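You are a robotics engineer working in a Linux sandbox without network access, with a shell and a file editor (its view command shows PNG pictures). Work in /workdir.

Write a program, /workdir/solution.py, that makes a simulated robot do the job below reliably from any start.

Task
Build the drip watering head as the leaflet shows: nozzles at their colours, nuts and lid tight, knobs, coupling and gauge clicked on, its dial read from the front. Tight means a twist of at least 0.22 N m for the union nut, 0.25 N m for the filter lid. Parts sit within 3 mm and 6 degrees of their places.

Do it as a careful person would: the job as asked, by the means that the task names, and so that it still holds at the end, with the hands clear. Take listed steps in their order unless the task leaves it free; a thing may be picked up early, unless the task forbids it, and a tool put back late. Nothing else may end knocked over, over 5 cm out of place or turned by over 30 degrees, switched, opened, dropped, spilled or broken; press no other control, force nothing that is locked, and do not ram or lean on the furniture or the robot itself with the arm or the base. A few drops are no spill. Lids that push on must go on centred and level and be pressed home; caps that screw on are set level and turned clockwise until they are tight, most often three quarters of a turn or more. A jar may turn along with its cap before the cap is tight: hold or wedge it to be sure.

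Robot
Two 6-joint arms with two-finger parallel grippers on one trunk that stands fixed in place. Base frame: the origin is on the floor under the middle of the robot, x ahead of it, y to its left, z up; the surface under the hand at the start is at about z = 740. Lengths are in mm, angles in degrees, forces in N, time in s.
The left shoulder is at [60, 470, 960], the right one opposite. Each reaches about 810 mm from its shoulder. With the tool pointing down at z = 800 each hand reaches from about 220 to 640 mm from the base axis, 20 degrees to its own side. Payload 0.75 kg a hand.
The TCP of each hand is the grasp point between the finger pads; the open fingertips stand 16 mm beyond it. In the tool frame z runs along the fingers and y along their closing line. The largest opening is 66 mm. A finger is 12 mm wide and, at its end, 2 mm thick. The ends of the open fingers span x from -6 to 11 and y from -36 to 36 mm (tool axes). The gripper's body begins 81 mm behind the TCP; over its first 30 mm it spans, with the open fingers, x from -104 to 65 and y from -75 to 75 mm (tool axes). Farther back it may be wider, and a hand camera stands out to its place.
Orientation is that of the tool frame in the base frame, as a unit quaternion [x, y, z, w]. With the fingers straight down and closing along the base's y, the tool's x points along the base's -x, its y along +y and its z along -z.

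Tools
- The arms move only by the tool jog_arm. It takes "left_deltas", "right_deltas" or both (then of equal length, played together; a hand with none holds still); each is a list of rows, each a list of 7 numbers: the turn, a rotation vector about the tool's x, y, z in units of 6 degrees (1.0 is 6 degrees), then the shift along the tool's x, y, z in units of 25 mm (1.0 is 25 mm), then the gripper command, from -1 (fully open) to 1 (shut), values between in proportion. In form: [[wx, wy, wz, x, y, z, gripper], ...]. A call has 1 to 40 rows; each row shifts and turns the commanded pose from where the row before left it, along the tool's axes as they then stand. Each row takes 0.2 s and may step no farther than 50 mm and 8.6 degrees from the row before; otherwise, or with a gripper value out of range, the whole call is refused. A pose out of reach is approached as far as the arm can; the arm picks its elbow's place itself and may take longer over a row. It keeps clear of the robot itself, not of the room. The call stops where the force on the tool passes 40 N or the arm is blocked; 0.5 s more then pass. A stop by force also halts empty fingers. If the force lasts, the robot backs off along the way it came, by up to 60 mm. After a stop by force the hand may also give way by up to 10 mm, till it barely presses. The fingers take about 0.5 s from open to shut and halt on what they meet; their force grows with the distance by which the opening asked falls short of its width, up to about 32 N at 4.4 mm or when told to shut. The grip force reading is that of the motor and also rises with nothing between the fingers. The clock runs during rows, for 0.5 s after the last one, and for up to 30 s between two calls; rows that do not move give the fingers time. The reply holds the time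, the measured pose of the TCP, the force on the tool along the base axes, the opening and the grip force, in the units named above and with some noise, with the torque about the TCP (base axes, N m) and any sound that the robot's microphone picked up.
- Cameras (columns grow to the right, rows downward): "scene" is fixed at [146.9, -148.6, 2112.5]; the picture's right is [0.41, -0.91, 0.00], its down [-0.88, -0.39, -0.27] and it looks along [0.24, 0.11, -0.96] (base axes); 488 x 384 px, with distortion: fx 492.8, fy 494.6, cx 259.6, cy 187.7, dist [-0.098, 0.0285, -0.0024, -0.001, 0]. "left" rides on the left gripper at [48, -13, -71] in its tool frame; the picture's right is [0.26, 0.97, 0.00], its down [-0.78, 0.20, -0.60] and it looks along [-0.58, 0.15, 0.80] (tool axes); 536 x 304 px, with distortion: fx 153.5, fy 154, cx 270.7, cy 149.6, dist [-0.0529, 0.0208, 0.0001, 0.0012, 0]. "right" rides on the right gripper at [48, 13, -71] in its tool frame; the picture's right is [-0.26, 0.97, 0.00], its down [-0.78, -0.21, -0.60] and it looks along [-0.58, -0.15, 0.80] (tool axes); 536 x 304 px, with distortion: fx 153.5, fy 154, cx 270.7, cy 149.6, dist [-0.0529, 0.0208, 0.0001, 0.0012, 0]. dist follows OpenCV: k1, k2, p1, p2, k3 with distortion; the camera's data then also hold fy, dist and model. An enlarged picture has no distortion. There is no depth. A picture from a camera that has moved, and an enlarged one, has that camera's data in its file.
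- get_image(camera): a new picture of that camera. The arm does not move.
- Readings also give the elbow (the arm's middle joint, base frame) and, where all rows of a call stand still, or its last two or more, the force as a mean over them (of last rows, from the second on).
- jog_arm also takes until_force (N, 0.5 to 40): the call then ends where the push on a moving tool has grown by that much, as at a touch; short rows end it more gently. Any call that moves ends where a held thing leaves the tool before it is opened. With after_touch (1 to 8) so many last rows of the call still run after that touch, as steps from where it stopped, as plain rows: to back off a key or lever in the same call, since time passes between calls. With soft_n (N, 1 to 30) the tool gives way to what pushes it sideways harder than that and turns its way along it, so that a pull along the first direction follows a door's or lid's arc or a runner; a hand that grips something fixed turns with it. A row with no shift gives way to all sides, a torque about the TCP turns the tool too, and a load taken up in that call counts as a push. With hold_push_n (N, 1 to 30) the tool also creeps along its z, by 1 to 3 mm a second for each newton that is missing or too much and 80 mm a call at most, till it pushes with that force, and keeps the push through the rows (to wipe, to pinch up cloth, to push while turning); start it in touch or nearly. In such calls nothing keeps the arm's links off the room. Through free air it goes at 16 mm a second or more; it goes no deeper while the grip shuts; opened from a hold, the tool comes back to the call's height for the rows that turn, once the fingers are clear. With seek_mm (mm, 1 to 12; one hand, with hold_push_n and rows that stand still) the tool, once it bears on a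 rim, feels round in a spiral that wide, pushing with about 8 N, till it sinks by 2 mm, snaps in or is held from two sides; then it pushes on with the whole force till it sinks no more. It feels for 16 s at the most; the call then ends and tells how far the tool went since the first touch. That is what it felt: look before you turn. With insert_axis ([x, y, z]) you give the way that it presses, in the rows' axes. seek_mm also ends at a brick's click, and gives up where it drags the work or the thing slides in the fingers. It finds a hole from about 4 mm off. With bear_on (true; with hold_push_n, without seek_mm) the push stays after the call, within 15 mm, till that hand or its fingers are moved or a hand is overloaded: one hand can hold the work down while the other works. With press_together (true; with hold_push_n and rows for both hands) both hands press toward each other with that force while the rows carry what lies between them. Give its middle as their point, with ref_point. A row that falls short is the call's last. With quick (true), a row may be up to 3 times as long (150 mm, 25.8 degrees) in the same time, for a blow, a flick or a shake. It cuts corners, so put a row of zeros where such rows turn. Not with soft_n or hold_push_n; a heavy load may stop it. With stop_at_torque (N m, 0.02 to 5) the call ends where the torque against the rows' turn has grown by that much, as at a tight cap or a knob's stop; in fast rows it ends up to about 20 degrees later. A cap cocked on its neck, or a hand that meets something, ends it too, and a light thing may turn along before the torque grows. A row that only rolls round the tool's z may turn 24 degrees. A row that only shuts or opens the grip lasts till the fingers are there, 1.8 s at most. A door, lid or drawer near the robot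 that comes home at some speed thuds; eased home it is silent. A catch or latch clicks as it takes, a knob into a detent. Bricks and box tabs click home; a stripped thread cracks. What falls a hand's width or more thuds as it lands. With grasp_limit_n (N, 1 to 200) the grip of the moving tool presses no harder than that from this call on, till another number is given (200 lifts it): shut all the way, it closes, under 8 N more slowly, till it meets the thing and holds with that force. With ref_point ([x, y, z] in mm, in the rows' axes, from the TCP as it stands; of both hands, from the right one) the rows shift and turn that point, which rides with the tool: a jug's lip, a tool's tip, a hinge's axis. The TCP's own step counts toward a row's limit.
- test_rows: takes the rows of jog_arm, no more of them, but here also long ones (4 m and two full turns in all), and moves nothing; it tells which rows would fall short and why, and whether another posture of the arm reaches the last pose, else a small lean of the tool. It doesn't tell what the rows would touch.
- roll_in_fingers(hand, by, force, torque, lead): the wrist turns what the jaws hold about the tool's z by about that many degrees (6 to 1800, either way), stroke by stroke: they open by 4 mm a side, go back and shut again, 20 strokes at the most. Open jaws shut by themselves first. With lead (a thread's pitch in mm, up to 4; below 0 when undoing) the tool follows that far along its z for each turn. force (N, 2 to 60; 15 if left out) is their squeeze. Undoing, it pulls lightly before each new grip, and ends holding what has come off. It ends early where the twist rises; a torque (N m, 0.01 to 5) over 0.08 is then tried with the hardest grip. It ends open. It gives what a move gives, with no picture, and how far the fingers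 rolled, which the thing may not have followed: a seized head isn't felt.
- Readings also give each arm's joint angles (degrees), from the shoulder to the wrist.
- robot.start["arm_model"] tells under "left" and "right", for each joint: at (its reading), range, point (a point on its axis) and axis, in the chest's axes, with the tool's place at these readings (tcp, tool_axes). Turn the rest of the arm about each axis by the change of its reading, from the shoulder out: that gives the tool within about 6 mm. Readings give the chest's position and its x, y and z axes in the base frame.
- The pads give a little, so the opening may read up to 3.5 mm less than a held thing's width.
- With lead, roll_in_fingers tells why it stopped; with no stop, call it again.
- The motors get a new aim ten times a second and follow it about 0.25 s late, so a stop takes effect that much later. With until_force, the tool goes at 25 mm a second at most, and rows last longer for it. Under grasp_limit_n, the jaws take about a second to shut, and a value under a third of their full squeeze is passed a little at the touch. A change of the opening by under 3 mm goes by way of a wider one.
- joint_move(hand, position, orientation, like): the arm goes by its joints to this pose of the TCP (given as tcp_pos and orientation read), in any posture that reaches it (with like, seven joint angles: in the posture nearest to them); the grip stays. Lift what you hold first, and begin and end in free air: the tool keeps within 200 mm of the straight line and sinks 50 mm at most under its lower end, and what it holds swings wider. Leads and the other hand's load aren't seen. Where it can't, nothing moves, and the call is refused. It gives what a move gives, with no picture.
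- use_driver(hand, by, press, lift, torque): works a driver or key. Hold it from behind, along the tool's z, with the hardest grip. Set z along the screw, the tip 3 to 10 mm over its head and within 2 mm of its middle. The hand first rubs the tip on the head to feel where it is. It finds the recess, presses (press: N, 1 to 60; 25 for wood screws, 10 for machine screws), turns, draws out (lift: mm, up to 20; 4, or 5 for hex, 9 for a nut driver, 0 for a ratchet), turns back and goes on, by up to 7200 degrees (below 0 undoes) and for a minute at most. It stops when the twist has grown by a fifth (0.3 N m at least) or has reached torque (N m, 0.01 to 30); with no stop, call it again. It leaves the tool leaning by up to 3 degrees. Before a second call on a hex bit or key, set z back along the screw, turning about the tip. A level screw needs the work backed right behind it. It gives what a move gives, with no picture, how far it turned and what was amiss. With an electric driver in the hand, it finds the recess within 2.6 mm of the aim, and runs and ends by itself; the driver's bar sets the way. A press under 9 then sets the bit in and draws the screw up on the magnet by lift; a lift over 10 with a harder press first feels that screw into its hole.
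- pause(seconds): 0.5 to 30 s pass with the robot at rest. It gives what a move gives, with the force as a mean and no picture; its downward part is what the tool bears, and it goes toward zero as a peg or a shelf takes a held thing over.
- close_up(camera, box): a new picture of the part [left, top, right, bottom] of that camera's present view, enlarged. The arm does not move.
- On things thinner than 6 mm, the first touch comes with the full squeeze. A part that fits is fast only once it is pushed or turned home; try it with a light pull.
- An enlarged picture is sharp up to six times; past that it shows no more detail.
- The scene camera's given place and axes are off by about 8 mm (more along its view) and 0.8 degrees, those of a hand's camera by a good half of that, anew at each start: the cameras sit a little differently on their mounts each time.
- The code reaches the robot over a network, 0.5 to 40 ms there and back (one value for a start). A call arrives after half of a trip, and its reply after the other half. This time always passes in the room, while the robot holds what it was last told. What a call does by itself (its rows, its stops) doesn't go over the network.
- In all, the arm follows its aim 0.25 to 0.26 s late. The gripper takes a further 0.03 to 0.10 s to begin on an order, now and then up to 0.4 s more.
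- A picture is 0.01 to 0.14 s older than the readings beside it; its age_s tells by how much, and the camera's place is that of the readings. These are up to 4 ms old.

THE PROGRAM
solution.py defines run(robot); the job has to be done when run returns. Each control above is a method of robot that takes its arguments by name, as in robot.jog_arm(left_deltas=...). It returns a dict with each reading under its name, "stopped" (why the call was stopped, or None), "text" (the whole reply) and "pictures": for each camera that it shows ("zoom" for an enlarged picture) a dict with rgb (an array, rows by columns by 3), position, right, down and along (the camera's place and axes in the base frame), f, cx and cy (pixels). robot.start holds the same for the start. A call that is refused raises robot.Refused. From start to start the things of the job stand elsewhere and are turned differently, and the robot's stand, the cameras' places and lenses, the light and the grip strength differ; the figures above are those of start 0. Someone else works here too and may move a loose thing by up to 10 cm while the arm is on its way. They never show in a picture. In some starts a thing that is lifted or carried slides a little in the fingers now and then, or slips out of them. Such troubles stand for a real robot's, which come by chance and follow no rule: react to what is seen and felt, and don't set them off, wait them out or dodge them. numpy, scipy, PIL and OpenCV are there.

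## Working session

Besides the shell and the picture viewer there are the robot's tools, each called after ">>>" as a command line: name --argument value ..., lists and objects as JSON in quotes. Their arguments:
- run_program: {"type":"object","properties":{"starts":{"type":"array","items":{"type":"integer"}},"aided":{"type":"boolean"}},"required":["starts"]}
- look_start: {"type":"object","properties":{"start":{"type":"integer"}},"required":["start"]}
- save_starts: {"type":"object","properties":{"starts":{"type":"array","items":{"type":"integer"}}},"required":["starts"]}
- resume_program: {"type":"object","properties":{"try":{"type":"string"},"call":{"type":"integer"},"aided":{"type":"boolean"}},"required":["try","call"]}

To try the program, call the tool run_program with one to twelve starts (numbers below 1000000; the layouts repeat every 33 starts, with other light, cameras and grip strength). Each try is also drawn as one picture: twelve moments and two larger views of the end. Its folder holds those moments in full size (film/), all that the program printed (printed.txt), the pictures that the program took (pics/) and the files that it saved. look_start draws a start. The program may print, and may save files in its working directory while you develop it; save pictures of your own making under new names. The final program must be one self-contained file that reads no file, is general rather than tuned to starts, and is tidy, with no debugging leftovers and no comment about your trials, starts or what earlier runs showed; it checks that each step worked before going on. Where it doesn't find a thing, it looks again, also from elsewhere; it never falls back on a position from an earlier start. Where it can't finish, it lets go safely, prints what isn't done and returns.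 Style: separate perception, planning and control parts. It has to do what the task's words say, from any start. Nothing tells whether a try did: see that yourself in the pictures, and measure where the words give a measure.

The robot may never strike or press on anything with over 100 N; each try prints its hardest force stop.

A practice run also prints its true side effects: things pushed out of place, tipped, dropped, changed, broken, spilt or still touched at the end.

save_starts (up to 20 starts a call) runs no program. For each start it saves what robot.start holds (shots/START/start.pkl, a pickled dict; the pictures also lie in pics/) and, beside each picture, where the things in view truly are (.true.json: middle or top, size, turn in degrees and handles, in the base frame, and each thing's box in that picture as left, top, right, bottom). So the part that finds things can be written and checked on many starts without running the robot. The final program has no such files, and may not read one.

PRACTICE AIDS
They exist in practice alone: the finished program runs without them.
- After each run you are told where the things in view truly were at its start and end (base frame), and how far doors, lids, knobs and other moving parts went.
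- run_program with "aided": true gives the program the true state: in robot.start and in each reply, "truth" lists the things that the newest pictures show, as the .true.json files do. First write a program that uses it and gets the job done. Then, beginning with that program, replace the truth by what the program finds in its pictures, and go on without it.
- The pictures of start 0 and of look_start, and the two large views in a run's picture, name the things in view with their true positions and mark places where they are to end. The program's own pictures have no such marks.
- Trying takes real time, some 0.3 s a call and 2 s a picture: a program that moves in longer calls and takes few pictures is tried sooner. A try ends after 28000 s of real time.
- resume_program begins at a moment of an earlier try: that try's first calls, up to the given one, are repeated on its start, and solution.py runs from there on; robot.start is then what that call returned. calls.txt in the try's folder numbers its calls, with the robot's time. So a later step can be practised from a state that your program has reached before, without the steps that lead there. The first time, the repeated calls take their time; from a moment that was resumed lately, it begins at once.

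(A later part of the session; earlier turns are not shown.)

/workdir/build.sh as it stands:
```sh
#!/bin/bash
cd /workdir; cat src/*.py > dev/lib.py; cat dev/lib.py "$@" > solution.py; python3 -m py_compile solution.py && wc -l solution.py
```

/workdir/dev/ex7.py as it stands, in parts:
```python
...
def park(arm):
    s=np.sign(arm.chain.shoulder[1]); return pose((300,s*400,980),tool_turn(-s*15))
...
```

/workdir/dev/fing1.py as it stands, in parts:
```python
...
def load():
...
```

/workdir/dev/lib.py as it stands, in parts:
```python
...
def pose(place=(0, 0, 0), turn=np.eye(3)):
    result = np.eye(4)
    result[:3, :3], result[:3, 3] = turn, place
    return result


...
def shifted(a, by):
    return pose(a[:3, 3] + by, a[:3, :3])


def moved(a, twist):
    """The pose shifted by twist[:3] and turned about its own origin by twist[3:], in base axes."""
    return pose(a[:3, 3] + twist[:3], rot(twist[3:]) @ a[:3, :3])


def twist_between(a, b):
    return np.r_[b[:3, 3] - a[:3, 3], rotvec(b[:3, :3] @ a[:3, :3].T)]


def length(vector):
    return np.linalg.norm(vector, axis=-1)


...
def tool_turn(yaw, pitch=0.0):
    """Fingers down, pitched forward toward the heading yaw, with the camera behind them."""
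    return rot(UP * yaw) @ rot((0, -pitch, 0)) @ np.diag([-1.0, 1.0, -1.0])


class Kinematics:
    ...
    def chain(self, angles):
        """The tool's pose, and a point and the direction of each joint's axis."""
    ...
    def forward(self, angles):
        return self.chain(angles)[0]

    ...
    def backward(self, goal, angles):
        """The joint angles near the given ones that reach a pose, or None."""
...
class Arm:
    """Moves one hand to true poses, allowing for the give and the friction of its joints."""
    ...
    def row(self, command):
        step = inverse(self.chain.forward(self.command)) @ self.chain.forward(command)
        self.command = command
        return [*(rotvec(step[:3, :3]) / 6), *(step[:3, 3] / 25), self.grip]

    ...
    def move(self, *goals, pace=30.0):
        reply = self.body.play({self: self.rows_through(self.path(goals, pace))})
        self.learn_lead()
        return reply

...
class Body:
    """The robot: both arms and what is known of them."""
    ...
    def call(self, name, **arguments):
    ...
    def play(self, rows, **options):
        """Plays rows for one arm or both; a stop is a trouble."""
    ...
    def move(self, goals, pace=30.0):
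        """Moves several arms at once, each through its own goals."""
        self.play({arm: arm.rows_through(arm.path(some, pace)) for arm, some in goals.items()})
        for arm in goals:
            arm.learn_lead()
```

```bash
cd /workdir; cat src/30_vision.py src/40_calibration.py
```

```text
# ======================================================================================
# Perception: pictures
# ======================================================================================

NO_SOLIDS = np.zeros((0, 7))


def hidden_by(solids, eye, points, margin):
    """Which points lie behind one of the cylinders, each grown by the margin."""
    axis = solids[:, 3:6] - solids[:, :3]
    height, axis, origin, rays = length(axis), unit(axis), eye - solids[:, :3], points - eye
    level, climb = (origin * axis).sum(1), rays @ axis.T
    a = (rays ** 2).sum(1)[:, None] - climb ** 2 + 1e-9
    b = rays @ origin.T - climb * level
    c = (origin ** 2).sum(1) - level ** 2 - (solids[:, 6] + margin) ** 2
    root = np.sqrt(np.maximum(b * b - a * c, 0))
    climb = np.where(abs(climb) < 1e-6, 1e-6, climb)
    ends = (-margin - level) / climb, (height + margin - level) / climb
    enter, leave = np.maximum((-b - root) / a, np.minimum(*ends)), np.minimum((-b + root) / a, np.maximum(*ends))
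    return ((enter < leave) & (enter < 1) & (leave > 0)).any(1)


class View:
    """An undistorted picture, with the pose of its camera and of the hand that carries it."""

    def __init__(self, picture, camera, tool=None, gap=0.0):
        self.rgb = picture["rgb"]
        self.size = np.array(self.rgb.shape[1::-1])
        self.focal, self.centre = picture["f"], np.array([picture["cx"], picture["cy"]])
        self.camera, self.tool, self.gap = camera, tool, gap
        self.smooth = cv2.GaussianBlur(self.rgb.astype(np.float32), (0, 0), 0.9)
        self.grain = float(np.percentile(length(np.diff(self.smooth[::3], axis=1)), 30))
        self.maps = {}

    @property
    def eye(self):
        return self.camera[:3, 3]

    def local(self, points):
        return (points - self.eye) @ self.camera[:3, :3]

    def pixels(self, points):
        local = self.local(points)
        return local[..., :2] / np.maximum(local[..., 2:], 1) * self.focal + self.centre

    def on_level(self, pixels, z):
        """Where the rays through the pixels meet a level plane."""
        flat = (pixels - self.centre) / self.focal
        rays = np.concatenate([flat, np.ones_like(flat[..., :1])], -1) @ self.camera[:3, :3].T
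        return self.eye + rays * (z - self.eye[2]) / np.minimum(rays[..., 2:], -1e-3)

    def scale(self, point):
        """Pixels per mm at a point."""
        return self.focal / max(self.local(point)[2], 30)

    def behind_fingers(self, points, margin=0.7):
        hidden = np.zeros(len(points), bool)
        if self.tool is None:
            return hidden
        local = carry(inverse(self.tool), np.vstack([self.eye, points]))
        for side, planes in itertools.product((-1, 1), FINGER_PLANES):
            outside = (local * (1, side, 1) - (0, self.gap / 2, 0)) @ planes[:, :3].T + planes[:, 3] - margin
            slope = outside[1:] - outside[0]
            crossing = -outside[0] / np.where(abs(slope) < 1e-9, 1e-9, slope)
            hidden |= np.where(slope < 0, crossing, 0).max(1) < np.where(slope >= 0, crossing, 1).min(1).clip(max=1)
        return hidden

    def shows(self, points, own=NO_SOLIDS, others=NO_SOLIDS):
        pixels = self.pixels(points)
        shown = (self.local(points)[:, 2] > 10) & (pixels > 3).all(1) & (pixels < self.size - 4).all(1)
        shown[shown] = ~hidden_by(own, self.eye, points[shown], -0.35)
        shown[shown] = ~(hidden_by(others, self.eye, points[shown], 0.7) | self.behind_fingers(points[shown]))
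        return shown

    def outline(self, shape, at, others=NO_SOLIDS, spacing=5.0):
        """The visible edge points of a shape (in its own frame), their pixels and their normals."""
        points, directions = shape.edges(carry(inverse(at), self.eye), spacing / self.scale(at[:3, 3]))
        shown = self.shows(carry(at, points), shape.solids(at), others)
        points, directions = points[shown], directions[shown]
        pixels = self.pixels(carry(at, points))
        along = unit(self.pixels(carry(at, points + 0.1 * directions)) - pixels)
        return points, pixels, along[:, ::-1] * (1, -1)

    def sample(self, pixels):
        pixels = pixels.astype(np.float32)
        return cv2.remap(self.smooth, pixels[..., 0], pixels[..., 1], cv2.INTER_LINEAR, borderMode=cv2.BORDER_REPLICATE)

    def edges_across(self, pixels, normals, reach):
        """Along each normal: the offsets of the picture's edges, and their strengths from 0 to 1."""
        offsets, along = np.arange(-reach - 2, reach + 3), normals[:, None, ::-1] * (1, -1)
        line = pixels[:, None] + offsets[:, None] * normals[:, None]
        before, middle, after = (self.sample(line + k * along) for k in (-1.5, 0, 1.5))
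        profile = (before + middle + after) / 3
        slope = length(profile[:, 2:] - profile[:, :-2]) / 2
        left, top, right = slope[:, :-2], slope[:, 1:-1], slope[:, 2:]
        crosswise = length(after - before)[:, 2:-2] / 3
        floor = 1.2 + 1.5 * self.grain
        peak = (top >= left) & (top > right) & (top > floor) & (top > 1.3 * crosswise)
        where = offsets[2:-2] + np.where(peak, 0.5 * (left - right) / np.minimum(left - 2 * top + right, -1e-6), 0)
        return where, np.where(peak, top / (top + 2 * floor), 0)

    def direction_maps(self, shrink):
        """How much each pixel of the shrunken picture looks like an edge of each of 8 directions."""
        if shrink not in self.maps:
            small = cv2.resize(self.smooth, None, fx=1 / shrink, fy=1 / shrink, interpolation=cv2.INTER_AREA)
            gx, gy = cv2.Sobel(small, -1, 1, 0) / 8, cv2.Sobel(small, -1, 0, 1) / 8
            xx, xy, yy = (gx * gx).sum(2), (gx * gy).sum(2), (gy * gy).sum(2)
            strength = np.sqrt(xx + yy) / (np.sqrt(xx + yy) + 12)
            maps = []
            for a in np.arange(8) * np.pi / 8:
                share = (xx * np.cos(a) ** 2 + xy * np.sin(2 * a) + yy * np.sin(a) ** 2) / (xx + yy + 1e-3)
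                maps.append(cv2.GaussianBlur((share ** 3 - 0.3) * strength, (0, 0), 0.8))
            self.maps[shrink] = np.array(maps, np.float32)
        return self.maps[shrink]


@dataclass
class Fit:
    pose: np.ndarray
    score: float = 0.0      # the share of the visible outline that lies on edges of the picture
    points: int = 0


def slide(view, shape, at, reach, grain, others=NO_SOLIDS):
    """Slides a shape level, by up to the reach, to where its outline fits best; gives the pose and a score."""
    scale = view.scale(at[:3, 3])
    shrink = int(max(1, round(grain * scale)))
    _, pixels, normals = view.outline(shape, at, others, spacing=2.5 * shrink)
    if len(pixels) < 8:
        return at, 0.0
    span = int(reach * scale / shrink) + 1
    maps = np.pad(view.direction_maps(shrink), ((0, 0), (span, span + 1), (span, span + 1)))
    windows = np.lib.stride_tricks.sliding_window_view(maps, (2 * span + 1, 2 * span + 1), axis=(1, 2))
    cells = ((pixels + 0.5) / shrink).astype(int)
    bins = np.round(np.arctan2(normals[:, 1], normals[:, 0]) / np.pi * 8).astype(int) % 8
    scores = windows[bins, cells[:, 1], cells[:, 0]].mean(0)
    step = (np.array(np.unravel_index(scores.argmax(), scores.shape))[::-1] - span) * shrink
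    here, there = view.on_level(np.array([pixels.mean(0), pixels.mean(0) + step]), at[2, 3] + 10)
    return shifted(at, there - here), float(scores.max())


def fit_edges(view, shape, start, spread, capture, others=NO_SOLIDS, prior=None, worth=15):
    """Moves a shape till its outline lies on the picture's edges, which may be `capture` mm away.

    `spread` tells how far the pose may be from the prior one (by default the start), as a twist.
    `worth` is the number of independent measurements that the whole outline is good for.
    """
    at, prior = start, start if prior is None else prior
    scale, stiffness = view.scale(start[:3, 3]), np.diag(1 / np.square(spread))
    fine = max(0.8, 0.15 * scale)
    rounds = int(np.log(max(capture * scale / fine, 1)) / np.log(1.5)) + 2
    for width in np.geomspace(max(capture * scale, fine), fine, rounds):
        points, pixels, normals = view.outline(shape, at, others)
        if len(points) < 10:
            return Fit(start)
        where, strength = view.edges_across(pixels, normals, int(2.5 * width) + 1)
        for _ in range(4):
            world = carry(at, points)
            offset = ((view.pixels(world) - pixels) * normals).sum(1)
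            weights = strength * np.exp(-0.5 * ((where - offset[:, None]) / width) ** 2)
            total = weights.sum(1)
            error = (weights * where).sum(1) / (total + 1e-9) - offset
            trust = total / (total + 0.2) * min(1, worth / len(points)) / (0.5 * width) ** 2
            local = view.local(world)
            pull = np.c_[normals, -(normals * local[:, :2]).sum(1) / local[:, 2]] * view.focal / local[:, 2:]
            pull = pull @ view.camera[:3, :3].T
            jacobian = np.c_[pull, np.radians(np.cross(world - at[:3, 3], pull))]
            at = moved(at, np.linalg.solve(jacobian.T @ (jacobian * trust[:, None]) + stiffness,
                                           jacobian.T @ (trust * error) + stiffness @ twist_between(at, prior)))
    near = (strength > 0) & (abs(where - offset[:, None]) < max(1.2, 0.35 * scale))
    return Fit(at, float(near.any(1).mean()), len(points))


# ======================================================================================
# Perception: where the hands, their cameras and the plate truly are
# ======================================================================================

def picture_pose(picture):
    axes = np.column_stack([picture["right"], picture["down"], picture["along"]])
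    return pose(picture["position"], Rotation.from_matrix(axes).as_matrix())


def read_pose(reply, hand):
    return pose(reply[hand + "_tcp_pos"], Rotation.from_quat(reply[hand + "_orientation"]).as_matrix())


class Calibration:
    """Learns from sightings of the plate how far each arm lies from its readings.

    For each arm it keeps the joints' zero errors, their give under the arm's weight, and a turn of
    the camera about the fingertips.
    """

    SPREAD = np.array([2.0, 2.0, 2.0, 4.0, 2.5, 4.0] + [0.02, 0.15, 0.5, 0.7, 0.7, 0.02] + [0.35] * 3)
    NOISE = np.array([0.35] * 3 + [0.1] * 3)

    def __init__(self, start):
        chest = np.array(start["chest position"])
        self.arms = {h: Kinematics(start["arm_model"][h], chest) for h in HANDS}
        self.mounts = {h: inverse(read_pose(start, h)) @ picture_pose(start["pictures"][h]) for h in HANDS}
        self.errors = {h: np.zeros(len(self.SPREAD)) for h in HANDS}
        self.plates = []        # x, y and yaw of each place where the plate has stood
        self.sightings = []     # hand, readings, weight torques, plate as seen from the camera, index of the place

    def joint_errors(self, hand, angles):
        return self.errors[hand][:6] + self.errors[hand][6:12] * self.arms[hand].weight_torques(angles)

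    def mount(self, hand):
        return moved(pose(FINGERTIP), np.r_[0, 0, 0, self.errors[hand][12:]]) @ pose(-FINGERTIP) @ self.mounts[hand]

    @property
    def plate(self):
        x, y, yaw = self.plates[-1]
        return flat_pose(x, y, TABLE, yaw)

    def plate_moved_to(self, at):
        self.plates.append(np.array([at[0, 3], at[1, 3], heading(at[:3, 0])]))

    def add_sighting(self, hand, angles, seen):
        self.sightings.append((hand, angles, self.arms[hand].weight_torques(angles), seen, len(self.plates) - 1))
        for _ in range(3):
            self.refine()

    def refine(self):
        """One step of robust least squares over all sightings."""
        n = len(self.SPREAD)
        stiffness = np.r_[np.tile(self.SPREAD ** -2, 2), np.full(3 * len(self.plates), 1e-4)]
        normal = np.diag(stiffness)
        pull = -stiffness * np.r_[self.errors["left"], self.errors["right"], np.zeros(3 * len(self.plates))]
        for hand, angles, torques, seen, place in self.sightings:
            errors, (x, y, yaw) = self.errors[hand], self.plates[place]
            tool, joints = self.arms[hand].jacobian(angles + errors[:6] + errors[6:12] * torques, FINGERTIP)
            implied = flat_pose(x, y, TABLE, yaw) @ inverse(self.mount(hand) @ seen)
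            miss = twist_between(tool @ pose(FINGERTIP), implied @ pose(FINGERTIP)) / self.NOISE
            jacobian, first = np.zeros((6, len(stiffness))), n * HANDS.index(hand)
            jacobian[:, first:first + 12] = np.c_[joints, joints * torques]
            jacobian[3:, first + 12:first + n] = tool[:3, :3]
            first = 2 * n + 3 * place
            jacobian[:2, first:first + 2] = -np.eye(2)
            jacobian[:, first + 2] = -np.r_[np.radians(np.cross(UP, carry(tool, FINGERTIP) - (x, y, 0))), UP]
            jacobian /= self.NOISE[:, None]
            trust = max(0.02, 1 / (1 + miss @ miss / 25))
            normal += trust * jacobian.T @ jacobian
            pull += trust * jacobian.T @ miss
        step = np.linalg.solve(normal, pull)
        for k, hand in enumerate(HANDS):
            self.errors[hand] += step[k * n:k * n + n]
        self.plates = list(self.plates + step[2 * n:].reshape(-1, 3))


def find_mount(picture, mount, gap):
    """Where the camera sits on the hand, from its picture of the open fingertips."""
    shape, tips = finger_shape(gap), pose(turn=tool_turn(0))
    shape.lines = [(a - FINGERTIP, b - FINGERTIP) for a, b in shape.lines]
    view, fits = View(picture, tips @ pose(-FINGERTIP) @ mount), []
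    for depth in (-7, 0, 7):
        start, _ = slide(view, shape, shifted(tips, depth * unit(view.eye)), 16, 0.8)
        fits.append(fit_edges(view, shape, start, [8, 8, 8, 0.4, 0.4, 0.4], 1.5, prior=tips, worth=40))
    best = max(fits, key=lambda fit: fit.score)
    return pose(FINGERTIP) @ inverse(best.pose) @ view.camera, best.score
```

```bash
cd /workdir; cat src/60_control.py dev/dbg.py dev/ex7.py dev/ex7r.py
```

```text
# ======================================================================================
# Control
# ======================================================================================

class Arm:
    """Moves one hand to true poses, allowing for the give and the friction of its joints."""

    FRICTION = np.array([0.09, 0.68, 0.25, 0.09, 0.1, 0.1])     # degrees by which a joint trails its command
    SCATTER = np.array([0.07, 0.07, 0.08, 0.06, 0.06, 0.06])    # degrees by which a small step may miss
    STIFFNESS = np.array([0.75, 4.6, 4.0, 0.18, 0.65, 0.18])    # N m per degree

    def __init__(self, body, hand):
        self.body, self.hand, self.chain = body, hand, body.calibration.arms[hand]
        self.grip = -1.0
        self.read(body.robot.start)
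        self.forget_command()

    def read(self, reply):
        """Takes the readings; the pose is told more finely than the joint angles, so both are used."""
        angles = np.array(reply[self.hand + "_joint angles"])[Kinematics.JOINTS]
        tool, jacobian = self.chain.jacobian(angles)
        noise = np.array([0.1] * 3 + [0.06] * 3)
        jacobian, miss = jacobian / noise[:, None], twist_between(tool, read_pose(reply, self.hand)) / noise
        self.angles = angles + np.linalg.solve(jacobian.T @ jacobian + np.eye(6) / 0.04 ** 2, jacobian.T @ miss)
        self.gap = reply[self.hand + "_finger_gap"]
        self.squeeze = reply[self.hand + "_grasp_force"]
        self.force = np.array(reply[self.hand + "_wrist_force"])
        self.torque = np.array(reply[self.hand + "_torque"])

    def forget_command(self):
        self.command, self.lead, self.way = self.angles.copy(), np.array([0, -0.35, 0, 0, 0, 0]), np.zeros(6)

    @property
    def true_angles(self):
        return self.angles + self.body.calibration.joint_errors(self.hand, self.angles)

    @property
    def tool(self):
        return self.chain.forward(self.true_angles)

    @property
    def camera(self):
        return self.tool @ self.body.calibration.mount(self.hand)

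    def row(self, command):
        step = inverse(self.chain.forward(self.command)) @ self.chain.forward(command)
        self.command = command
        return [*(rotvec(step[:3, :3]) / 6), *(step[:3, 3] / 25), self.grip]

    def still(self, count):
        return [[0.0] * 6 + [self.grip]] * count

    def rows_through(self, goals):
        """Rows that take the tool through true poses."""
        rows, true, last = [], self.true_angles, self.angles
        for goal in goals:
            true = self.chain.backward(goal, true)
            if true is None:
                raise Trouble(f"the {self.hand} hand cannot reach {goal[:3, 3].round()}")
            angles = true - self.body.calibration.joint_errors(self.hand, true)
            self.way = np.where(abs(angles - last) > 0.01, np.sign(angles - last), self.way)
            rows.append(self.row(angles + self.lead + self.way * self.FRICTION))
            last = angles
        return rows

    def path(self, goals, pace=30.0):
        """Poses on straight lines through the goals, at most `pace` mm apart, with a soft start and end."""
        corners = [self.tool] + list(goals)
        twists = [twist_between(a, b) for a, b in zip(corners, corners[1:])]
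        marks = np.r_[0, np.cumsum([max(length(t[:3]) / pace, length(t[3:]) / 6, 1e-6) for t in twists])]
        count = int(marks[-1]) + 1 + 2 * (marks[-1] > 0.3)
        speeds = np.minimum(np.minimum(np.arange(count) + 1.5, count - np.arange(count) - 0.3), 3)
        if speeds.max() * marks[-1] > 1.15 * speeds.sum():
            speeds = np.insert(speeds, count // 2, speeds.max())
        poses = []
        for mark in np.cumsum(speeds) / speeds.sum() * marks[-1]:
            k = min(np.searchsorted(marks, mark), len(twists)) - 1
            poses.append(moved(corners[k], twists[k] * (mark - marks[k]) / (marks[k + 1] - marks[k])))
        return poses

    def learn_lead(self):
        """A joint that has just moved trails its command by its friction; the rest is the lead that it needs."""
        self.lead = np.where(self.way != 0, self.command - self.angles - self.way * self.FRICTION, self.lead)

    def move(self, *goals, pace=30.0):
        reply = self.body.play({self: self.rows_through(self.path(goals, pace))})
        self.learn_lead()
        return reply

    def nudge(self, goal, point, slack):
        """One small step of those joints that help to bring a point of the tool to its place in the goal.

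        `slack` is the twist by which it may miss. Returns False where no step is worth making.
        """
        tool, jacobian = self.chain.jacobian(self.true_angles, point)
        jacobian = jacobian / np.array(slack)[:, None]
        miss = twist_between(tool @ pose(point), goal @ pose(point)) / slack
        risk = ((jacobian * self.SCATTER) ** 2).sum(0)
        best, step = miss @ miss - 1, None
        for use in itertools.product((0, 1), repeat=6):
            part = jacobian * use
            trial = np.linalg.solve(part.T @ part + np.eye(6) * 1e-3, part.T @ miss)
            cost = length(miss - part @ trial) ** 2 + 0.5 * risk @ use
            if cost < best:
                best, step = cost, trial
        if step is None:
            return False
        self.way = np.sign(step)
        count = int(np.abs(step).max() / 0.8) + 1
        self.body.play({self: [self.row(self.angles + step * k / count + self.lead + self.way * self.FRICTION)
                               for k in range(1, count + 1)]})
        self.learn_lead()
        return True

    def settle(self, goal, point=FINGERTIP, slack=(0.2, 0.2, 0.5, 0.5, 0.5, 1.0), tries=10):
        """Brings the tool to a pose near by; gives the twist that is left."""
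        for _ in range(tries):
            if not self.nudge(goal, point, slack):
                break
        return twist_between(self.tool @ pose(point), goal @ pose(point))

    def open_to(self, gap, **options):
        self.grip = float(np.clip(1 - gap / 33, -1, 1))
        return self.body.play({self: self.still(1)}, **options)

    def picture(self, box):
        box = [int(round(side)) for side in box]
        return self.body.robot.close_up(camera=self.hand, box=box)["pictures"]["zoom"]

    def look(self, points, border=6):
        """An enlarged view of the hand's camera that takes in the points."""
        camera, lens = self.camera, self.body.robot.start["pictures"][self.hand]
        local = carry(inverse(camera), points)
        flat = (local[:, :2] / np.maximum(local[:, 2:], 1)).clip(-2, 2)
        r2, (k1, k2) = (flat ** 2).sum(1, keepdims=True).clip(max=4), lens["dist"][:2]
        pixels = flat * (1 + k1 * r2 + k2 * r2 ** 2) * lens["f"] + (lens["cx"], lens["cy"])
        size = np.array(lens["rgb"].shape[1::-1])
        low, high = (pixels.min(0) - border).clip(0, size), (pixels.max(0) + border).clip(0, size)
        half = size / 2 * np.clip(((high - low) / size).max(), 1 / 6, 1)
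        middle = ((low + high) / 2).clip(half, size - half)
        return View(self.picture([*(middle - half), *(middle + half)]), camera, self.tool, self.gap)


class Body:
    """The robot: both arms and what is known of them."""

    def __init__(self, robot):
        self.robot, self.calibration = robot, Calibration(robot.start)
        self.arms = {hand: Arm(self, hand) for hand in HANDS}

    def call(self, name, **arguments):
        try:
            reply = getattr(self.robot, name)(**arguments)
        except self.robot.Refused as refusal:
            for arm in self.arms.values():
                arm.forget_command()
            raise Trouble(f"{name} was refused: {refusal}") from refusal
        for arm in self.arms.values():
            arm.read(reply)
        return reply

    def play(self, rows, **options):
        """Plays rows for one arm or both; a stop is a trouble."""
        count = max(map(len, rows.values()))
        rows = {arm: some + arm.still(count - len(some)) for arm, some in rows.items()}
        for first in range(0, count, 40):
            deltas = {arm.hand + "_deltas": np.array(some[first:first + 40]).tolist() for arm, some in rows.items()}
            reply = self.call("jog_arm", **deltas, **options)
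            if reply["stopped"]:
                for arm in rows:
                    arm.forget_command()
                raise Trouble(reply["stopped"])
        return reply

    def move(self, goals, pace=30.0):
        """Moves several arms at once, each through its own goals."""
        self.play({arm: arm.rows_through(arm.path(some, pace)) for arm, some in goals.items()})
        for arm in goals:
            arm.learn_lead()


# ---------------- development helpers
import pickle, time, os
np.set_printoptions(precision=2, suppress=True, linewidth=200)
def draw(view, shape, at, others=NO_SOLIDS, im=None, col=(0,255,0), sc=1.5):
    if im is None: im=cv2.resize(np.ascontiguousarray(view.rgb[:,:,::-1]),None,fx=sc,fy=sc,interpolation=cv2.INTER_CUBIC)
    for p in view.outline(shape,at,others,3)[1]: cv2.circle(im,tuple(np.round(((p+.5)*sc-.5)*16).astype(int)),9,col,-1,cv2.LINE_AA,4)
    return im
def sheet(ims,cols,name):
    h=max(i.shape[0] for i in ims);w=max(i.shape[1] for i in ims)
    ims=[cv2.copyMakeBorder(i,0,h-i.shape[0],0,w-i.shape[1],0) for i in ims]
    while len(ims)%cols: ims.append(ims[0]*0)
    cv2.imwrite(name,np.vstack([np.hstack(ims[i:i+cols]) for i in range(0,len(ims),cols)]))
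def label(im,text):
    cv2.putText(im,text,(3,14),0,.5,(0,0,0),3); cv2.putText(im,text,(3,14),0,.5,(0,255,255),1); return im
def pack(v,**k):
    return dict(png=cv2.imencode('.png',v.rgb)[1],f=v.focal,cx=v.centre[0],cy=v.centre[1],camera=v.camera,tool=v.tool,gap=v.gap,**k)
def unpack(d): return View(dict(d,rgb=cv2.imdecode(d['png'],1)),d['camera'],d['tool'],d['gap'])
def azim(arm,p): return heading(np.asarray(p)-arm.chain.shoulder)
def viewpoint(arm,target,distance,pitch,yaw=None,off=10):
    R=tool_turn(azim(arm,target) if yaw is None else yaw,pitch); m=arm.body.calibration.mount(arm.hand)[:3,3]
    sight=unit(np.r_[-np.tan(np.radians(off))*unit(m[:2]),1]); return pose(np.asarray(target)-R@(m+distance*sight),R)
def box(c,r,z0,z1): return np.array([(c[0]+a*r,c[1]+b*r,z) for a,b in((1,0),(-1,0),(0,1),(0,-1),(.7,.7),(.7,-.7),(-.7,.7),(-.7,-.7)) for z in(z0,z1)])
def park(arm):
    s=np.sign(arm.chain.shoulder[1]); return pose((300,s*400,980),tool_turn(-s*15))
def calibrate(b,W):
    c=b.calibration; c.plate_moved_to(W)
    b.move({a:[park(a)] for a in b.arms.values()})
    for h,arm in b.arms.items():
        M,q=find_mount(arm.picture([170,80,370,200]),c.mounts[h],arm.gap); print(h,'mount',q,M[:3,3]-c.mounts[h][:3,3]); c.mounts[h]=M
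        for i,(d,pitch,dy) in enumerate(((380,25,0),(300,20,-30),(280,30,25),(260,12,0))):
            p=c.plate[:3,3]+(0,0,30)
            try: arm.move(viewpoint(arm,p,d,pitch,azim(arm,p)+dy,14))
            except Trouble as t: print(t); arm.forget_command(); continue
            v=arm.look(box(p,130,755,800)); X=c.plate
            if i<2: X=max((slide(v,PLATE,moved(X,np.r_[0,0,0,0,0,a]),50,2.5) for a in(-9,-6,-3,0,3,6,9)),key=lambda x:x[1])[0]
            f=fit_edges(v,PLATE,X,[30,30,20,5,5,8],7,worth=60); print(h,'%.2f %d'%(f.score,f.points),twist_between(c.plate,f.pose))
            if f.score>.72: c.add_sighting(h,arm.angles,inverse(v.camera)@f.pose)
        arm.move(park(arm))
    print(c.errors,c.plates)
def run(robot):
    b=Body(robot); t0=time.time(); tr=lambda n:[t for t in truth if t['name']==n]
    b.move({a:[park(a)] for a in b.arms.values()}); truth=robot.get_image(camera='scene')['truth']+robot.start['truth']
    t=tr('manifold plate')[0]; calibrate(b,flat_pose(*t['centre'][:2],740,t['yaw'])); print('real',time.time()-t0)
    out=[]; rng=np.random.default_rng(0); lid=np.array(tr('filter lid')[0]['centre'])
    jobs=[('left',n,np.array(min(tr(n),key=lambda t:t['centre'][0]-t['centre'][1])['centre']),r) for n,r in(('rubber seal',22),('red nozzle',28),('union nut',30),('valve knob',26))]
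    jobs+=[('right',n,np.array(tr(n)[0]['centre']),r) for n,r in(('filter gasket',42),('filter lid',42),('filter screen',36))]+[('right','coupling',lid+(0,-95,10),42),('right','gauge',lid+(88,-45,0),45)]
    for h,n,p,r in jobs:
        arm=b.arms[h]
        if n=='filter gasket': b.arms['left'].move(shifted(b.arms['left'].tool,(0,0,60)),park(b.arms['left']))
        far=length((p-arm.chain.shoulder)[:2])
        for d,pitch,dy,off in((190,max(5,(far-540)/3),0,22),(190,max(25,(far-520)/3),-35,24),(200,45,20,24)):
            g=viewpoint(arm,p,d,pitch,azim(arm,p)+dy,off)
            if g[2,3]<835: g=viewpoint(arm,p,d+(835-g[2,3])/np.cos(np.radians(pitch+off)),pitch,azim(arm,p)+dy,off)
            try: arm.move(shifted(g,(0,0,30)),g) if dy==0 else arm.move(g)
            except Trouble as t: print(n,t); arm.forget_command(); continue
            e0=twist_between(arm.tool,g); v=arm.look(box(p,r,748,2*p[2]-748+10)); out.append(pack(v,name=n,p=p))
            if dy==0:
                for k in range(2):
                    g=shifted(g,np.r_[rng.normal(0,2,2),-5]); errs=[]
                    for i in range(10):
                        if not arm.nudge(g,FINGERTIP,(0.2,0.2,0.5,.5,.5,1)): break
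                        e=twist_between(arm.tool@pose(FINGERTIP),g@pose(FINGERTIP)); errs.append('%.1f/%.1f'%(length(e[:2]),e[2]))
                    print(n,e0,' '.join(errs),e[3:])
        arm.move(shifted(arm.tool,(0,0,60)))
    pickle.dump(out,open('views.pkl','wb')); print('real',time.time()-t0)
```

```bash
cd /workdir; ls runs; ls runs/012_start3 runs/012_start3/pics | head -50; cat runs/012_start3/printed.txt | head -60; ls pics | head; ls start0/pics
```

```text
002_start1
004_start7
005_start0
006_start0
006_start11
006_start16
006_start25
007_start11
007_start29
007_start44
008_start11
008_start29
009_start0
010_start3
011_start3
012_start16
012_start3
012_start8
runs/012_start3:
calls.txt
film
film.png
pics
printed.txt
solution.py

runs/012_start3/pics:
000_left.json
000_left.png
000_right.json
000_right.png
000_scene.json
000_scene.png
002_scene.json
002_scene.png
004_zoom.json
004_zoom.png
006_zoom.json
006_zoom.png
009_zoom.json
009_zoom.png
011_zoom.json
011_zoom.png
014_zoom.json
014_zoom.png
016_zoom.json
016_zoom.png
019_zoom.json
019_zoom.png
021_zoom.json
021_zoom.png
024_zoom.json
024_zoom.png
028_zoom.json
028_zoom.png
045_zoom.json
045_zoom.png
047_zoom.json
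047_zoom.png
left mount 0.990909090909091 [-3.34  2.28  6.06]
left 0.91 870 [-3.37 11.11 -7.3  -0.23  2.99  3.44]
left 0.88 842 [-2.78  1.03 -4.87  0.9   0.39  0.31]
left 0.89 943 [-1.5   0.08 -0.55 -0.11  0.23 -0.19]
left 0.89 900 [ 0.68 -0.39  0.56 -0.01 -0.22 -0.03]
right mount 0.9587628865979382 [5.85 1.48 0.44]
right 0.84 852 [-3.08 -9.62 -1.21 -3.32 -2.16  4.56]
right 0.88 877 [-2.66 -0.9  -3.57  0.12  0.47 -0.11]
right 0.85 900 [-1.52  0.39 -0.93  0.17  0.08 -0.03]
the right hand cannot reach [481.   3. 945.]
{'left': array([ 0.28, -0.49, -1.01, -0.69, -2.03, -4.09,  0.  ,  0.02,  0.4 ,  0.5 ,  0.19,  0.  ,  0.06, -0.37,  0.03]), 'right': array([-0.89, -0.05, -1.1 ,  2.17, -1.4 ,  4.04,  0.  , -0.01,  0.39, -0.32,  0.18,  0.  ,  0.17, -0.23,  0.05])} [array([511.8 ,  44.56, -96.78])]
real 38.986082553863525
rubber seal [ 1.22  4.16  2.29 -0.18 -0.78  0.22] 1.0/-1.0 0.7/-0.6 0.3/-0.4 [ 0.26 -0.87 -0.01]
rubber seal [ 1.22  4.16  2.29 -0.18 -0.78  0.22] 1.1/2.0 1.1/-1.7 0.9/-0.3 0.6/-0.3 0.5/-0.3 0.3/-0.3 0.3/-0.3 1.2/1.2 0.6/-2.5 0.7/2.4 [ 0.37 -0.94  0.27]
Traceback (most recent call last):
  File "solution.py", line 676, in call
    reply = getattr(self.robot, name)(**arguments)
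Refused: row 1 steps farther than a row can; nothing moved

The above exception was the direct cause of the following exception:

Traceback (most recent call last):
  File "solution.py", line 768, in run
    arm.move(shifted(arm.tool,(0,0,60)))
    ~~~~~~~~^^^^^^^^^^^^^^^^^^^^^^^^^^^^
  File "solution.py", line 609, in move
    reply = self.body.play({self: self.rows_through(self.path(goals, pace))})
  File "solution.py", line 691, in play
    reply = self.call("jog_arm", **deltas, **options)
  File "solution.py", line 680, in call
    raise Trouble(f"{name} was refused: {refusal}") from refusal
<run_path>.Trouble: jog_arm was refused: row 1 steps farther than a row can; nothing moved
000_left.json
000_left.png
000_right.json
000_right.png
000_scene.json
000_scene.png
```

View /workdir/start0/pics/000_scene.png

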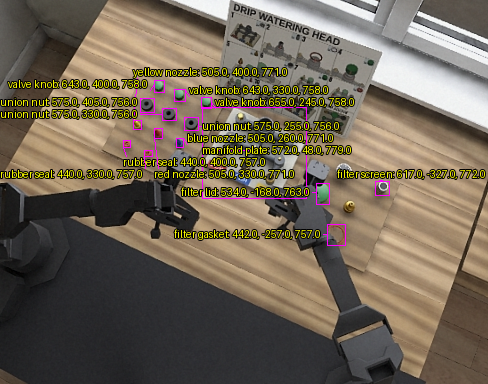

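```bash
cd /workdir; cat > dev/ex8.py <<'EOF'
def run(robot):
    b=Body(robot); rng=np.random.default_rng(1); log=[]
    arms=list(b.arms.values())
    def note(tag,r): log.append((tag,r['time_s'],[a.command.copy() for a in arms],[a.angles.copy() for a in arms],[a.force.copy() for a in arms]))
    def go(tag,cmds,wait=0):
        r=b.play({a:[a.row(c) for c in cs] for a,cs in zip(arms,cmds)}); note(tag,r)
        for k in range(wait): note('wait',b.call('pause',seconds=0.5))
    def line(a,goal,pace=25):
        T=a.chain.forward(a.command); t=twist_between(T,goal); n=int(max(length(t[:3])/pace,length(t[3:])/5))+1; q=a.command; out=[]
        for k in range(1,n+1): q=a.chain.backward(moved(T,t*k/n),q); out.append(q)
        return out
    b.move({a:[park(a)] for a in arms})
    for trial in range(7):
        G=[]
        for a in arms:
            s=np.sign(a.chain.shoulder[1]); az=-s*rng.uniform(5,30); r=rng.uniform(330,570)
            p=a.chain.shoulder+(r*np.cos(np.radians(az)),r*np.sin(np.radians(az)),0); p[2]=930
            G.append(pose(p,tool_turn(az+rng.uniform(-30,30),rng.uniform(0,15))))
        go('long',[line(a,g) for a,g in zip(arms,G)],1)
        go('down30',[line(a,shifted(g,(0,0,-30)),10) for a,g in zip(arms,G)],3)
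        way=np.ones(6)*(-1)**trial
        go('pre',[[a.command+way*k for k in (.7,1.4,2)] for a in arms],1)
        for st in (0.1,0.1,0.2,0.05,0.4): go('fwd',[[a.command+way*st] for a in arms])
        note('wait',b.call('pause',seconds=0.5))
        for k in range(9): go('rev',[[a.command-way*np.array([.06,.2,.1,.06,.06,.06])] for a in arms])
        note('wait',b.call('pause',seconds=2))
        go('jump',[[a.command+way*(2*Arm.FRICTION+0.2)] for a in arms],1)
        go('jump',[[a.command-way*(2*Arm.FRICTION+0.2)*k/3 for k in (1,2,3)] for a in arms],1)
    pickle.dump((log,robot.start['arm_model']),open('log.pkl','wb'))
EOF
./build.sh dev/dbg.py dev/ex7.py dev/ex8.py
```

```text
772 solution.py
```

>>> run_program --starts '[3,8]' --aided true

```text
start 3: the program ran to its end; ended at 194 s after 197 calls; force stops 0; side effects: none; picture: runs/013_start3/film.png
truly, at the start (base frame, mm): manifold plate middle [506.0, 44.0, 779.0], turned -96.0 degrees; rubber seal middle [440.0, 400.0, 757.0], turned -90.0 degrees; red nozzle middle [505.0, 330.0, 771.0], turned -90.0 degrees; rubber seal middle [440.0, 330.0, 757.0], turned -90.0 degrees; blue nozzle middle [505.0, 260.0, 771.0], turned -90.0 degrees; rubber seal middle [440.0, 260.0, 757.0], turned -90.0 degrees; yellow nozzle middle [505.0, 400.0, 771.0], turned -90.0 degrees; filter screen middle [408.0, -143.0, 772.0], turned -26.0 degrees; filter gasket middle [455.0, -260.0, 757.0], turned -90.0 degrees; union nut middle [575.0, 405.0, 756.0], turned -90.0 degrees; valve knob middle [643.0, 400.0, 758.0], turned -90.0 degrees; union nut middle [575.0, 330.0, 756.0], turned -90.0 degrees; valve knob middle [643.0, 330.0, 758.0], turned -90.0 degrees; union nut middle [575.0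, 255.0, 756.0], turned -90.0 degrees; valve knob middle [661.0, 251.0, 758.0], turned 171.0 degrees; filter lid middle [545.0, -170.0, 763.0], turned -90.0 degrees
truly, at the end (base frame, mm): manifold plate middle [506.0, 44.0, 779.0], turned -96.0 degrees; rubber seal middle [440.0, 400.0, 757.0], turned -90.0 degrees; red nozzle middle [505.0, 330.0, 771.0], turned -90.0 degrees; rubber seal middle [440.0, 330.0, 757.0], turned -90.0 degrees; blue nozzle middle [505.0, 260.0, 771.0], turned -90.0 degrees; rubber seal middle [440.0, 260.0, 757.0], turned -90.0 degrees; yellow nozzle middle [505.0, 400.0, 771.0], turned -90.0 degrees; filter screen middle [408.0, -143.0, 772.0], turned -26.0 degrees; filter gasket middle [455.0, -260.0, 757.0], turned -90.0 degrees; union nut middle [575.0, 405.0, 756.0], turned -90.0 degrees; valve knob middle [643.0, 400.0, 758.0], turned -90.0 degrees; union nut middle [575.0, 330.0, 756.0], turned -90.0 degrees; valve knob middle [643.0, 330.0, 758.0], turned -90.0 degrees; union nut middle [575.0, 255.0, 756.0], turned -90.0 degrees; valve knob middle [661.0, 251.0, 758.0], turned 171.0 degrees; filter lid middle [545.0, -170.0, 763.0], turned -90.0 degrees

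start 8: the program ran to its end; ended at 196 s after 197 calls; force stops 0; side effects: none; picture: runs/013_start8/film.png
truly, at the start (base frame, mm): manifold plate middle [548.0, -61.0, 779.0], turned -86.0 degrees; rubber seal middle [440.0, 300.0, 757.0], turned -90.0 degrees; red nozzle middle [505.0, 230.0, 771.0], turned -90.0 degrees; rubber seal middle [440.0, 230.0, 757.0], turned -90.0 degrees; blue nozzle middle [505.0, 160.0, 771.0], turned -90.0 degrees; rubber seal middle [440.0, 160.0, 757.0], turned -90.0 degrees; yellow nozzle middle [505.0, 300.0, 771.0], turned -90.0 degrees; filter screen middle [688.0, -377.0, 754.0], turned 90.0 degrees; filter gasket middle [443.0, -369.0, 757.0], turned -87.0 degrees; union nut middle [575.0, 305.0, 756.0], turned -90.0 degrees; valve knob middle [643.0, 300.0, 758.0], turned -90.0 degrees; union nut middle [575.0, 230.0, 756.0], turned -90.0 degrees; valve knob middle [643.0, 230.0, 758.0], turned -90.0 degrees; union nut middle [556.0, 143.0, 756.0], turned -61.0 degrees; valve knob middle [643.0, 160.0, 758.0], turned -90.0 degrees; filter lid middle [529.0, -275.0, 763.0], turned -87.0 degrees
truly, at the end (base frame, mm): manifold plate middle [548.0, -61.0, 779.0], turned -86.0 degrees; rubber seal middle [440.0, 300.0, 757.0], turned -90.0 degrees; red nozzle middle [505.0, 230.0, 771.0], turned -90.0 degrees; rubber seal middle [440.0, 230.0, 757.0], turned -90.0 degrees; blue nozzle middle [505.0, 160.0, 771.0], turned -90.0 degrees; rubber seal middle [440.0, 160.0, 757.0], turned -90.0 degrees; yellow nozzle middle [505.0, 300.0, 771.0], turned -90.0 degrees; filter screen middle [688.0, -377.0, 754.0], turned 90.0 degrees; filter gasket middle [443.0, -369.0, 757.0], turned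 -87.0 degrees; union nut middle [575.0, 305.0, 756.0], turned -90.0 degrees; valve knob middle [643.0, 300.0, 758.0], turned -90.0 degrees; union nut middle [575.0, 230.0, 756.0], turned -90.0 degrees; valve knob middle [643.0, 230.0, 758.0], turned -90.0 degrees; union nut middle [556.0, 143.0, 756.0], turned -61.0 degrees; valve knob middle [643.0, 160.0, 758.0], turned -90.0 degrees; filter lid middle [529.0, -275.0, 763.0], turned -87.0 degrees
```

```bash
cd /workdir; cat > dev/fr6.py <<'EOF'
import pickle,sys,numpy as np
np.set_printoptions(precision=2, suppress=True, linewidth=220, formatter={'float':lambda x:'%5.2f'%x})
log,m=pickle.load(open(sys.argv[1],'rb')); h=int(sys.argv[2])
prev=None
for e in log[int(sys.argv[3]):int(sys.argv[4])]:
    tag,t,c,q,f=e
    if prev is not None: print('%-6s %6.1f'%(tag,t),'dc',np.clip(c[h]-prev[2][h],-9,9),'dq',np.clip(q[h]-prev[3][h],-9,9),'c-q',c[h]-q[h])
    prev=e
EOF
python3 dev/fr6.py runs/013_start3/log.pkl 0 0 57
```

```text
wait      7.3 dc [ 0.00  0.00  0.00  0.00  0.00  0.00] dq [ 0.00  0.12 -0.19  0.00  0.01  0.00] c-q [ 0.14  0.08 -0.37 -0.44  0.21  0.21]
down30    8.6 dc [ 0.00  1.44  3.34  0.24 -4.76 -0.57] dq [ 0.00  1.17  2.40  0.30 -4.09 -0.59] c-q [ 0.13  0.36  0.56 -0.50 -0.45  0.23]
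wait      9.6 dc [ 0.00  0.00  0.00  0.00  0.00  0.00] dq [-0.01  0.03  0.02 -0.00 -0.00 -0.00] c-q [ 0.14  0.33  0.54 -0.50 -0.45  0.23]
wait     10.7 dc [ 0.00  0.00  0.00  0.00  0.00  0.00] dq [-0.01  0.04  0.04  0.03 -0.06 -0.01] c-q [ 0.15  0.29  0.50 -0.52 -0.39  0.24]
wait     11.7 dc [ 0.00  0.00  0.00  0.00  0.00  0.00] dq [ 0.00  0.05 -0.01 -0.03  0.02  0.00] c-q [ 0.14  0.25  0.51 -0.49 -0.41  0.24]
pre      12.8 dc [ 2.00  2.00  2.00  2.00  2.00  2.00] dq [ 1.88  1.60  2.35  1.90  1.53  1.73] c-q [ 0.27  0.64  0.16 -0.39  0.06  0.50]
wait     13.8 dc [ 0.00  0.00  0.00  0.00  0.00  0.00] dq [ 0.03  0.04  0.07  0.13  0.01 -0.04] c-q [ 0.24  0.60  0.09 -0.52  0.05  0.54]
fwd      14.5 dc [ 0.10  0.10  0.10  0.10  0.10  0.10] dq [ 0.16  0.21  0.11 -0.00  0.10  0.29] c-q [ 0.18  0.49  0.08 -0.41  0.05  0.35]
fwd      15.2 dc [ 0.10  0.10  0.10  0.10  0.10  0.10] dq [ 0.01  0.27  0.03  0.27  0.01  0.01] c-q [ 0.26  0.32  0.15 -0.58  0.14  0.44]
fwd      15.9 dc [ 0.20  0.20  0.20  0.20  0.20  0.20] dq [ 0.33  0.50 -0.04  0.02  0.46  0.31] c-q [ 0.14  0.02  0.39 -0.40 -0.12  0.34]
fwd      16.6 dc [ 0.05  0.05  0.05  0.05  0.05  0.05] dq [ 0.01 -0.00  0.08  0.00 -0.00  0.00] c-q [ 0.17  0.07  0.36 -0.35 -0.07  0.38]
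fwd      17.4 dc [ 0.40  0.40  0.40  0.40  0.40  0.40] dq [ 0.63  0.03  0.39  0.12  0.22  0.59] c-q [-0.06  0.45  0.37 -0.07  0.12  0.19]
wait     18.4 dc [ 0.00  0.00  0.00  0.00  0.00  0.00] dq [ 0.01  0.01  0.04 -0.01  0.00  0.05] c-q [-0.07  0.44  0.33 -0.06  0.11  0.15]
rev      19.1 dc [-0.06 -0.20 -0.10 -0.06 -0.06 -0.06] dq [ 0.01  0.10 -0.00  0.01  0.42 -0.03] c-q [-0.14  0.14  0.23 -0.13 -0.37  0.12]
rev      19.8 dc [-0.06 -0.20 -0.10 -0.06 -0.06 -0.06] dq [-0.01  0.01  0.01  0.21  0.00 -0.10] c-q [-0.19 -0.07  0.12 -0.40 -0.43  0.16]
rev      20.5 dc [-0.06 -0.20 -0.10 -0.06 -0.06 -0.06] dq [ 0.00  0.03 -0.06 -0.03 -0.00  0.00] c-q [-0.25 -0.30  0.08 -0.43 -0.49  0.10]
rev      21.2 dc [-0.06 -0.20 -0.10 -0.06 -0.06 -0.06] dq [-0.18 -0.00 -0.03  0.01 -0.29 -0.30] c-q [-0.13 -0.49  0.01 -0.51 -0.26  0.34]
rev      21.9 dc [-0.06 -0.20 -0.10 -0.06 -0.06 -0.06] dq [-0.00  0.01 -0.01  0.00 -0.11  0.10] c-q [-0.18 -0.70 -0.09 -0.57 -0.21  0.18]
rev      22.7 dc [-0.06 -0.20 -0.10 -0.06 -0.06 -0.06] dq [-0.05 -0.03  0.02 -0.10 -0.32  0.02] c-q [-0.20 -0.87 -0.20 -0.53  0.04  0.10]
rev      23.4 dc [-0.06 -0.20 -0.10 -0.06 -0.06 -0.06] dq [-0.08 -0.01 -0.22 -0.00  0.33 -0.01] c-q [-0.18 -1.06 -0.09 -0.58 -0.35  0.05]
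rev      24.1 dc [-0.06 -0.20 -0.10 -0.06 -0.06 -0.06] dq [-0.24  0.01 -0.04 -0.01 -0.04 -0.42] c-q [-0.00 -1.27 -0.14 -0.64 -0.37  0.40]
rev      24.8 dc [-0.06 -0.20 -0.10 -0.06 -0.06 -0.06] dq [-0.01 -0.04 -0.00 -0.00 -0.22 -0.01] c-q [-0.05 -1.43 -0.24 -0.69 -0.21  0.35]
wait     27.3 dc [ 0.00  0.00  0.00  0.00  0.00  0.00] dq [ 0.02 -0.08 -0.08 -0.09 -0.01  0.02] c-q [-0.07 -1.35 -0.17 -0.60 -0.20  0.33]
jump     28.1 dc [ 0.38  1.56  0.70  0.38  0.40  0.40] dq [ 0.23 -0.05  0.32  0.21  0.03  0.60] c-q [ 0.08  0.26  0.22 -0.43  0.17  0.13]
wait     29.1 dc [ 0.00  0.00  0.00  0.00  0.00  0.00] dq [ 0.01  0.03 -0.02  0.07  0.08 -0.00] c-q [ 0.07  0.23  0.23 -0.50  0.09  0.13]
jump     30.3 dc [-0.38 -1.56 -0.70 -0.38 -0.40 -0.40] dq [-0.23 -0.03 -0.25 -0.36  0.13 -0.19] c-q [-0.08 -1.30 -0.21 -0.52 -0.45 -0.08]
wait     31.3 dc [ 0.00  0.00  0.00  0.00  0.00  0.00] dq [-0.00 -0.02 -0.03 -0.05 -0.00 -0.03] c-q [-0.08 -1.28 -0.18 -0.48 -0.45 -0.05]
long     33.6 dc [ 1.99 -9.00  9.00 -9.00 -9.00  9.00] dq [ 1.45 -9.00  9.00 -9.00 -9.00  9.00] c-q [ 0.46 -0.55  0.05 -0.76  0.66  0.96]
wait     34.6 dc [ 0.00  0.00  0.00  0.00  0.00  0.00] dq [-0.01 -0.06  0.13 -0.02  0.02 -0.00] c-q [ 0.47 -0.49 -0.08 -0.74  0.64  0.96]
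down30   36.0 dc [-0.00  2.98  3.05 -0.23 -6.03  0.38] dq [ 0.36  1.69  2.77 -0.27 -5.12  0.62] c-q [ 0.10  0.81  0.20 -0.71 -0.27  0.72]
wait     37.0 dc [ 0.00  0.00  0.00  0.00  0.00  0.00] dq [-0.01  0.01  0.08 -0.00 -0.11 -0.00] c-q [ 0.11  0.80  0.12 -0.70 -0.16  0.72]
wait     38.0 dc [ 0.00  0.00  0.00  0.00  0.00  0.00] dq [ 0.02  0.04  0.00  0.02  0.04  0.00] c-q [ 0.09  0.76  0.12 -0.72 -0.20  0.72]
wait     39.0 dc [ 0.00  0.00  0.00  0.00  0.00  0.00] dq [ 0.00  0.02  0.02  0.00 -0.01  0.00] c-q [ 0.09  0.74  0.10 -0.72 -0.19  0.72]
pre      40.1 dc [-2.00 -2.00 -2.00 -2.00 -2.00 -2.00] dq [-1.95 -0.81 -1.37 -1.66 -1.76 -1.73] c-q [ 0.04 -0.45 -0.53 -1.06 -0.43  0.45]
wait     41.1 dc [ 0.00  0.00  0.00  0.00  0.00  0.00] dq [ 0.02 -0.06 -0.03 -0.07 -0.03  0.02] c-q [ 0.02 -0.39 -0.50 -0.99 -0.40  0.43]
fwd      42.0 dc [-0.10 -0.10 -0.10 -0.10 -0.10 -0.10] dq [-0.19  0.00 -0.18  0.03 -0.01 -0.20] c-q [ 0.11 -0.50 -0.42 -1.12 -0.49  0.53]
fwd      42.7 dc [-0.10 -0.10 -0.10 -0.10 -0.10 -0.10] dq [-0.28 -0.03 -0.07 -0.02 -0.13 -0.22] c-q [ 0.29 -0.57 -0.45 -1.21 -0.46  0.65]
fwd      43.6 dc [-0.20 -0.20 -0.20 -0.20 -0.20 -0.20] dq [ 0.01 -0.08 -0.35 -0.30 -0.25 -0.37] c-q [ 0.08 -0.69 -0.31 -1.10 -0.41  0.82]
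fwd      44.3 dc [-0.05 -0.05 -0.05 -0.05 -0.05 -0.05] dq [-0.16 -0.17 -0.00 -0.02 -0.14 -0.11] c-q [ 0.19 -0.57 -0.35 -1.13 -0.32  0.89]
fwd      45.0 dc [-0.40 -0.40 -0.40 -0.40 -0.40 -0.40] dq [-0.28 -0.28 -0.24 -0.81 -0.31 -0.02] c-q [ 0.07 -0.69 -0.52 -0.72 -0.41  0.50]
wait     46.0 dc [ 0.00  0.00  0.00  0.00  0.00  0.00] dq [ 0.01 -0.01 -0.04 -0.07 -0.06  0.02] c-q [ 0.07 -0.67 -0.47 -0.65 -0.35  0.48]
rev      46.7 dc [ 0.06  0.20  0.10  0.06  0.06  0.06] dq [-0.02 -0.07 -0.01  0.12 -0.11  0.01] c-q [ 0.15 -0.40 -0.36 -0.71 -0.18  0.53]
rev      47.4 dc [ 0.06  0.20  0.10  0.06  0.06  0.06] dq [ 0.04 -0.01 -0.02 -0.00 -0.42 -0.02] c-q [ 0.17 -0.19 -0.24 -0.65  0.30  0.61]
rev      48.1 dc [ 0.06  0.20  0.10  0.06  0.06  0.06] dq [-0.01 -0.01 -0.02  0.01  0.18 -0.00] c-q [ 0.24  0.01 -0.12 -0.59  0.18  0.68]
rev      48.9 dc [ 0.06  0.20  0.10  0.06  0.06  0.06] dq [ 0.07 -0.01  0.02  0.01 -0.06  0.13] c-q [ 0.22  0.22 -0.05 -0.54  0.31  0.61]
rev      49.6 dc [ 0.06  0.20  0.10  0.06  0.06  0.06] dq [ 0.00 -0.01  0.07  0.45 -0.02 -0.22] c-q [ 0.28  0.43 -0.02 -0.93  0.38  0.89]
rev      50.3 dc [ 0.06  0.20  0.10  0.06  0.06  0.06] dq [-0.04  0.19  0.06 -0.03  0.03 -0.01] c-q [ 0.37  0.45  0.03 -0.85  0.41  0.96]
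rev      51.0 dc [ 0.06  0.20  0.10  0.06  0.06  0.06] dq [ 0.14  0.09  0.05  0.00 -0.00  0.18] c-q [ 0.29  0.55  0.08 -0.79  0.47  0.84]
rev      51.7 dc [ 0.06  0.20  0.10  0.06  0.06  0.06] dq [ 0.02  0.17  0.24 -0.07 -0.01  0.02] c-q [ 0.34  0.58 -0.06 -0.66  0.54  0.87]
rev      52.4 dc [ 0.06  0.20  0.10  0.06  0.06  0.06] dq [ 0.26  0.32  0.03  0.05  0.06  0.32] c-q [ 0.13  0.46  0.00 -0.65  0.54  0.61]
wait     54.9 dc [ 0.00  0.00  0.00  0.00  0.00  0.00] dq [ 0.03  0.04  0.04 -0.03  0.02 -0.02] c-q [ 0.11  0.42 -0.04 -0.61  0.52  0.63]
jump     55.6 dc [-0.38 -1.56 -0.70 -0.38 -0.40 -0.40] dq [-0.29 -0.31 -0.30 -0.01  0.19 -0.30] c-q [ 0.02 -0.83 -0.43 -0.99 -0.07  0.54]
wait     56.7 dc [ 0.00  0.00  0.00  0.00  0.00  0.00] dq [-0.07 -0.11 -0.05  0.01 -0.01 -0.10] c-q [ 0.08 -0.72 -0.39 -1.00 -0.05  0.63]
jump     57.8 dc [ 0.38  1.56  0.70  0.38  0.40  0.40] dq [ 0.15  0.30  0.07  0.20 -0.06  0.12] c-q [ 0.31  0.53  0.24 -0.82  0.40  0.91]
wait     58.8 dc [ 0.00  0.00  0.00  0.00  0.00  0.00] dq [ 0.01 -0.02  0.08  0.01 -0.02  0.00] c-q [ 0.30  0.55  0.16 -0.82  0.42  0.91]
long     60.9 dc [-9.00  9.00 -9.00  6.66  9.00 -9.00] dq [-9.00  9.00 -9.00  6.72  9.00 -9.00] c-q [ 0.13  0.33 -0.63 -0.89  0.18  0.48]
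```

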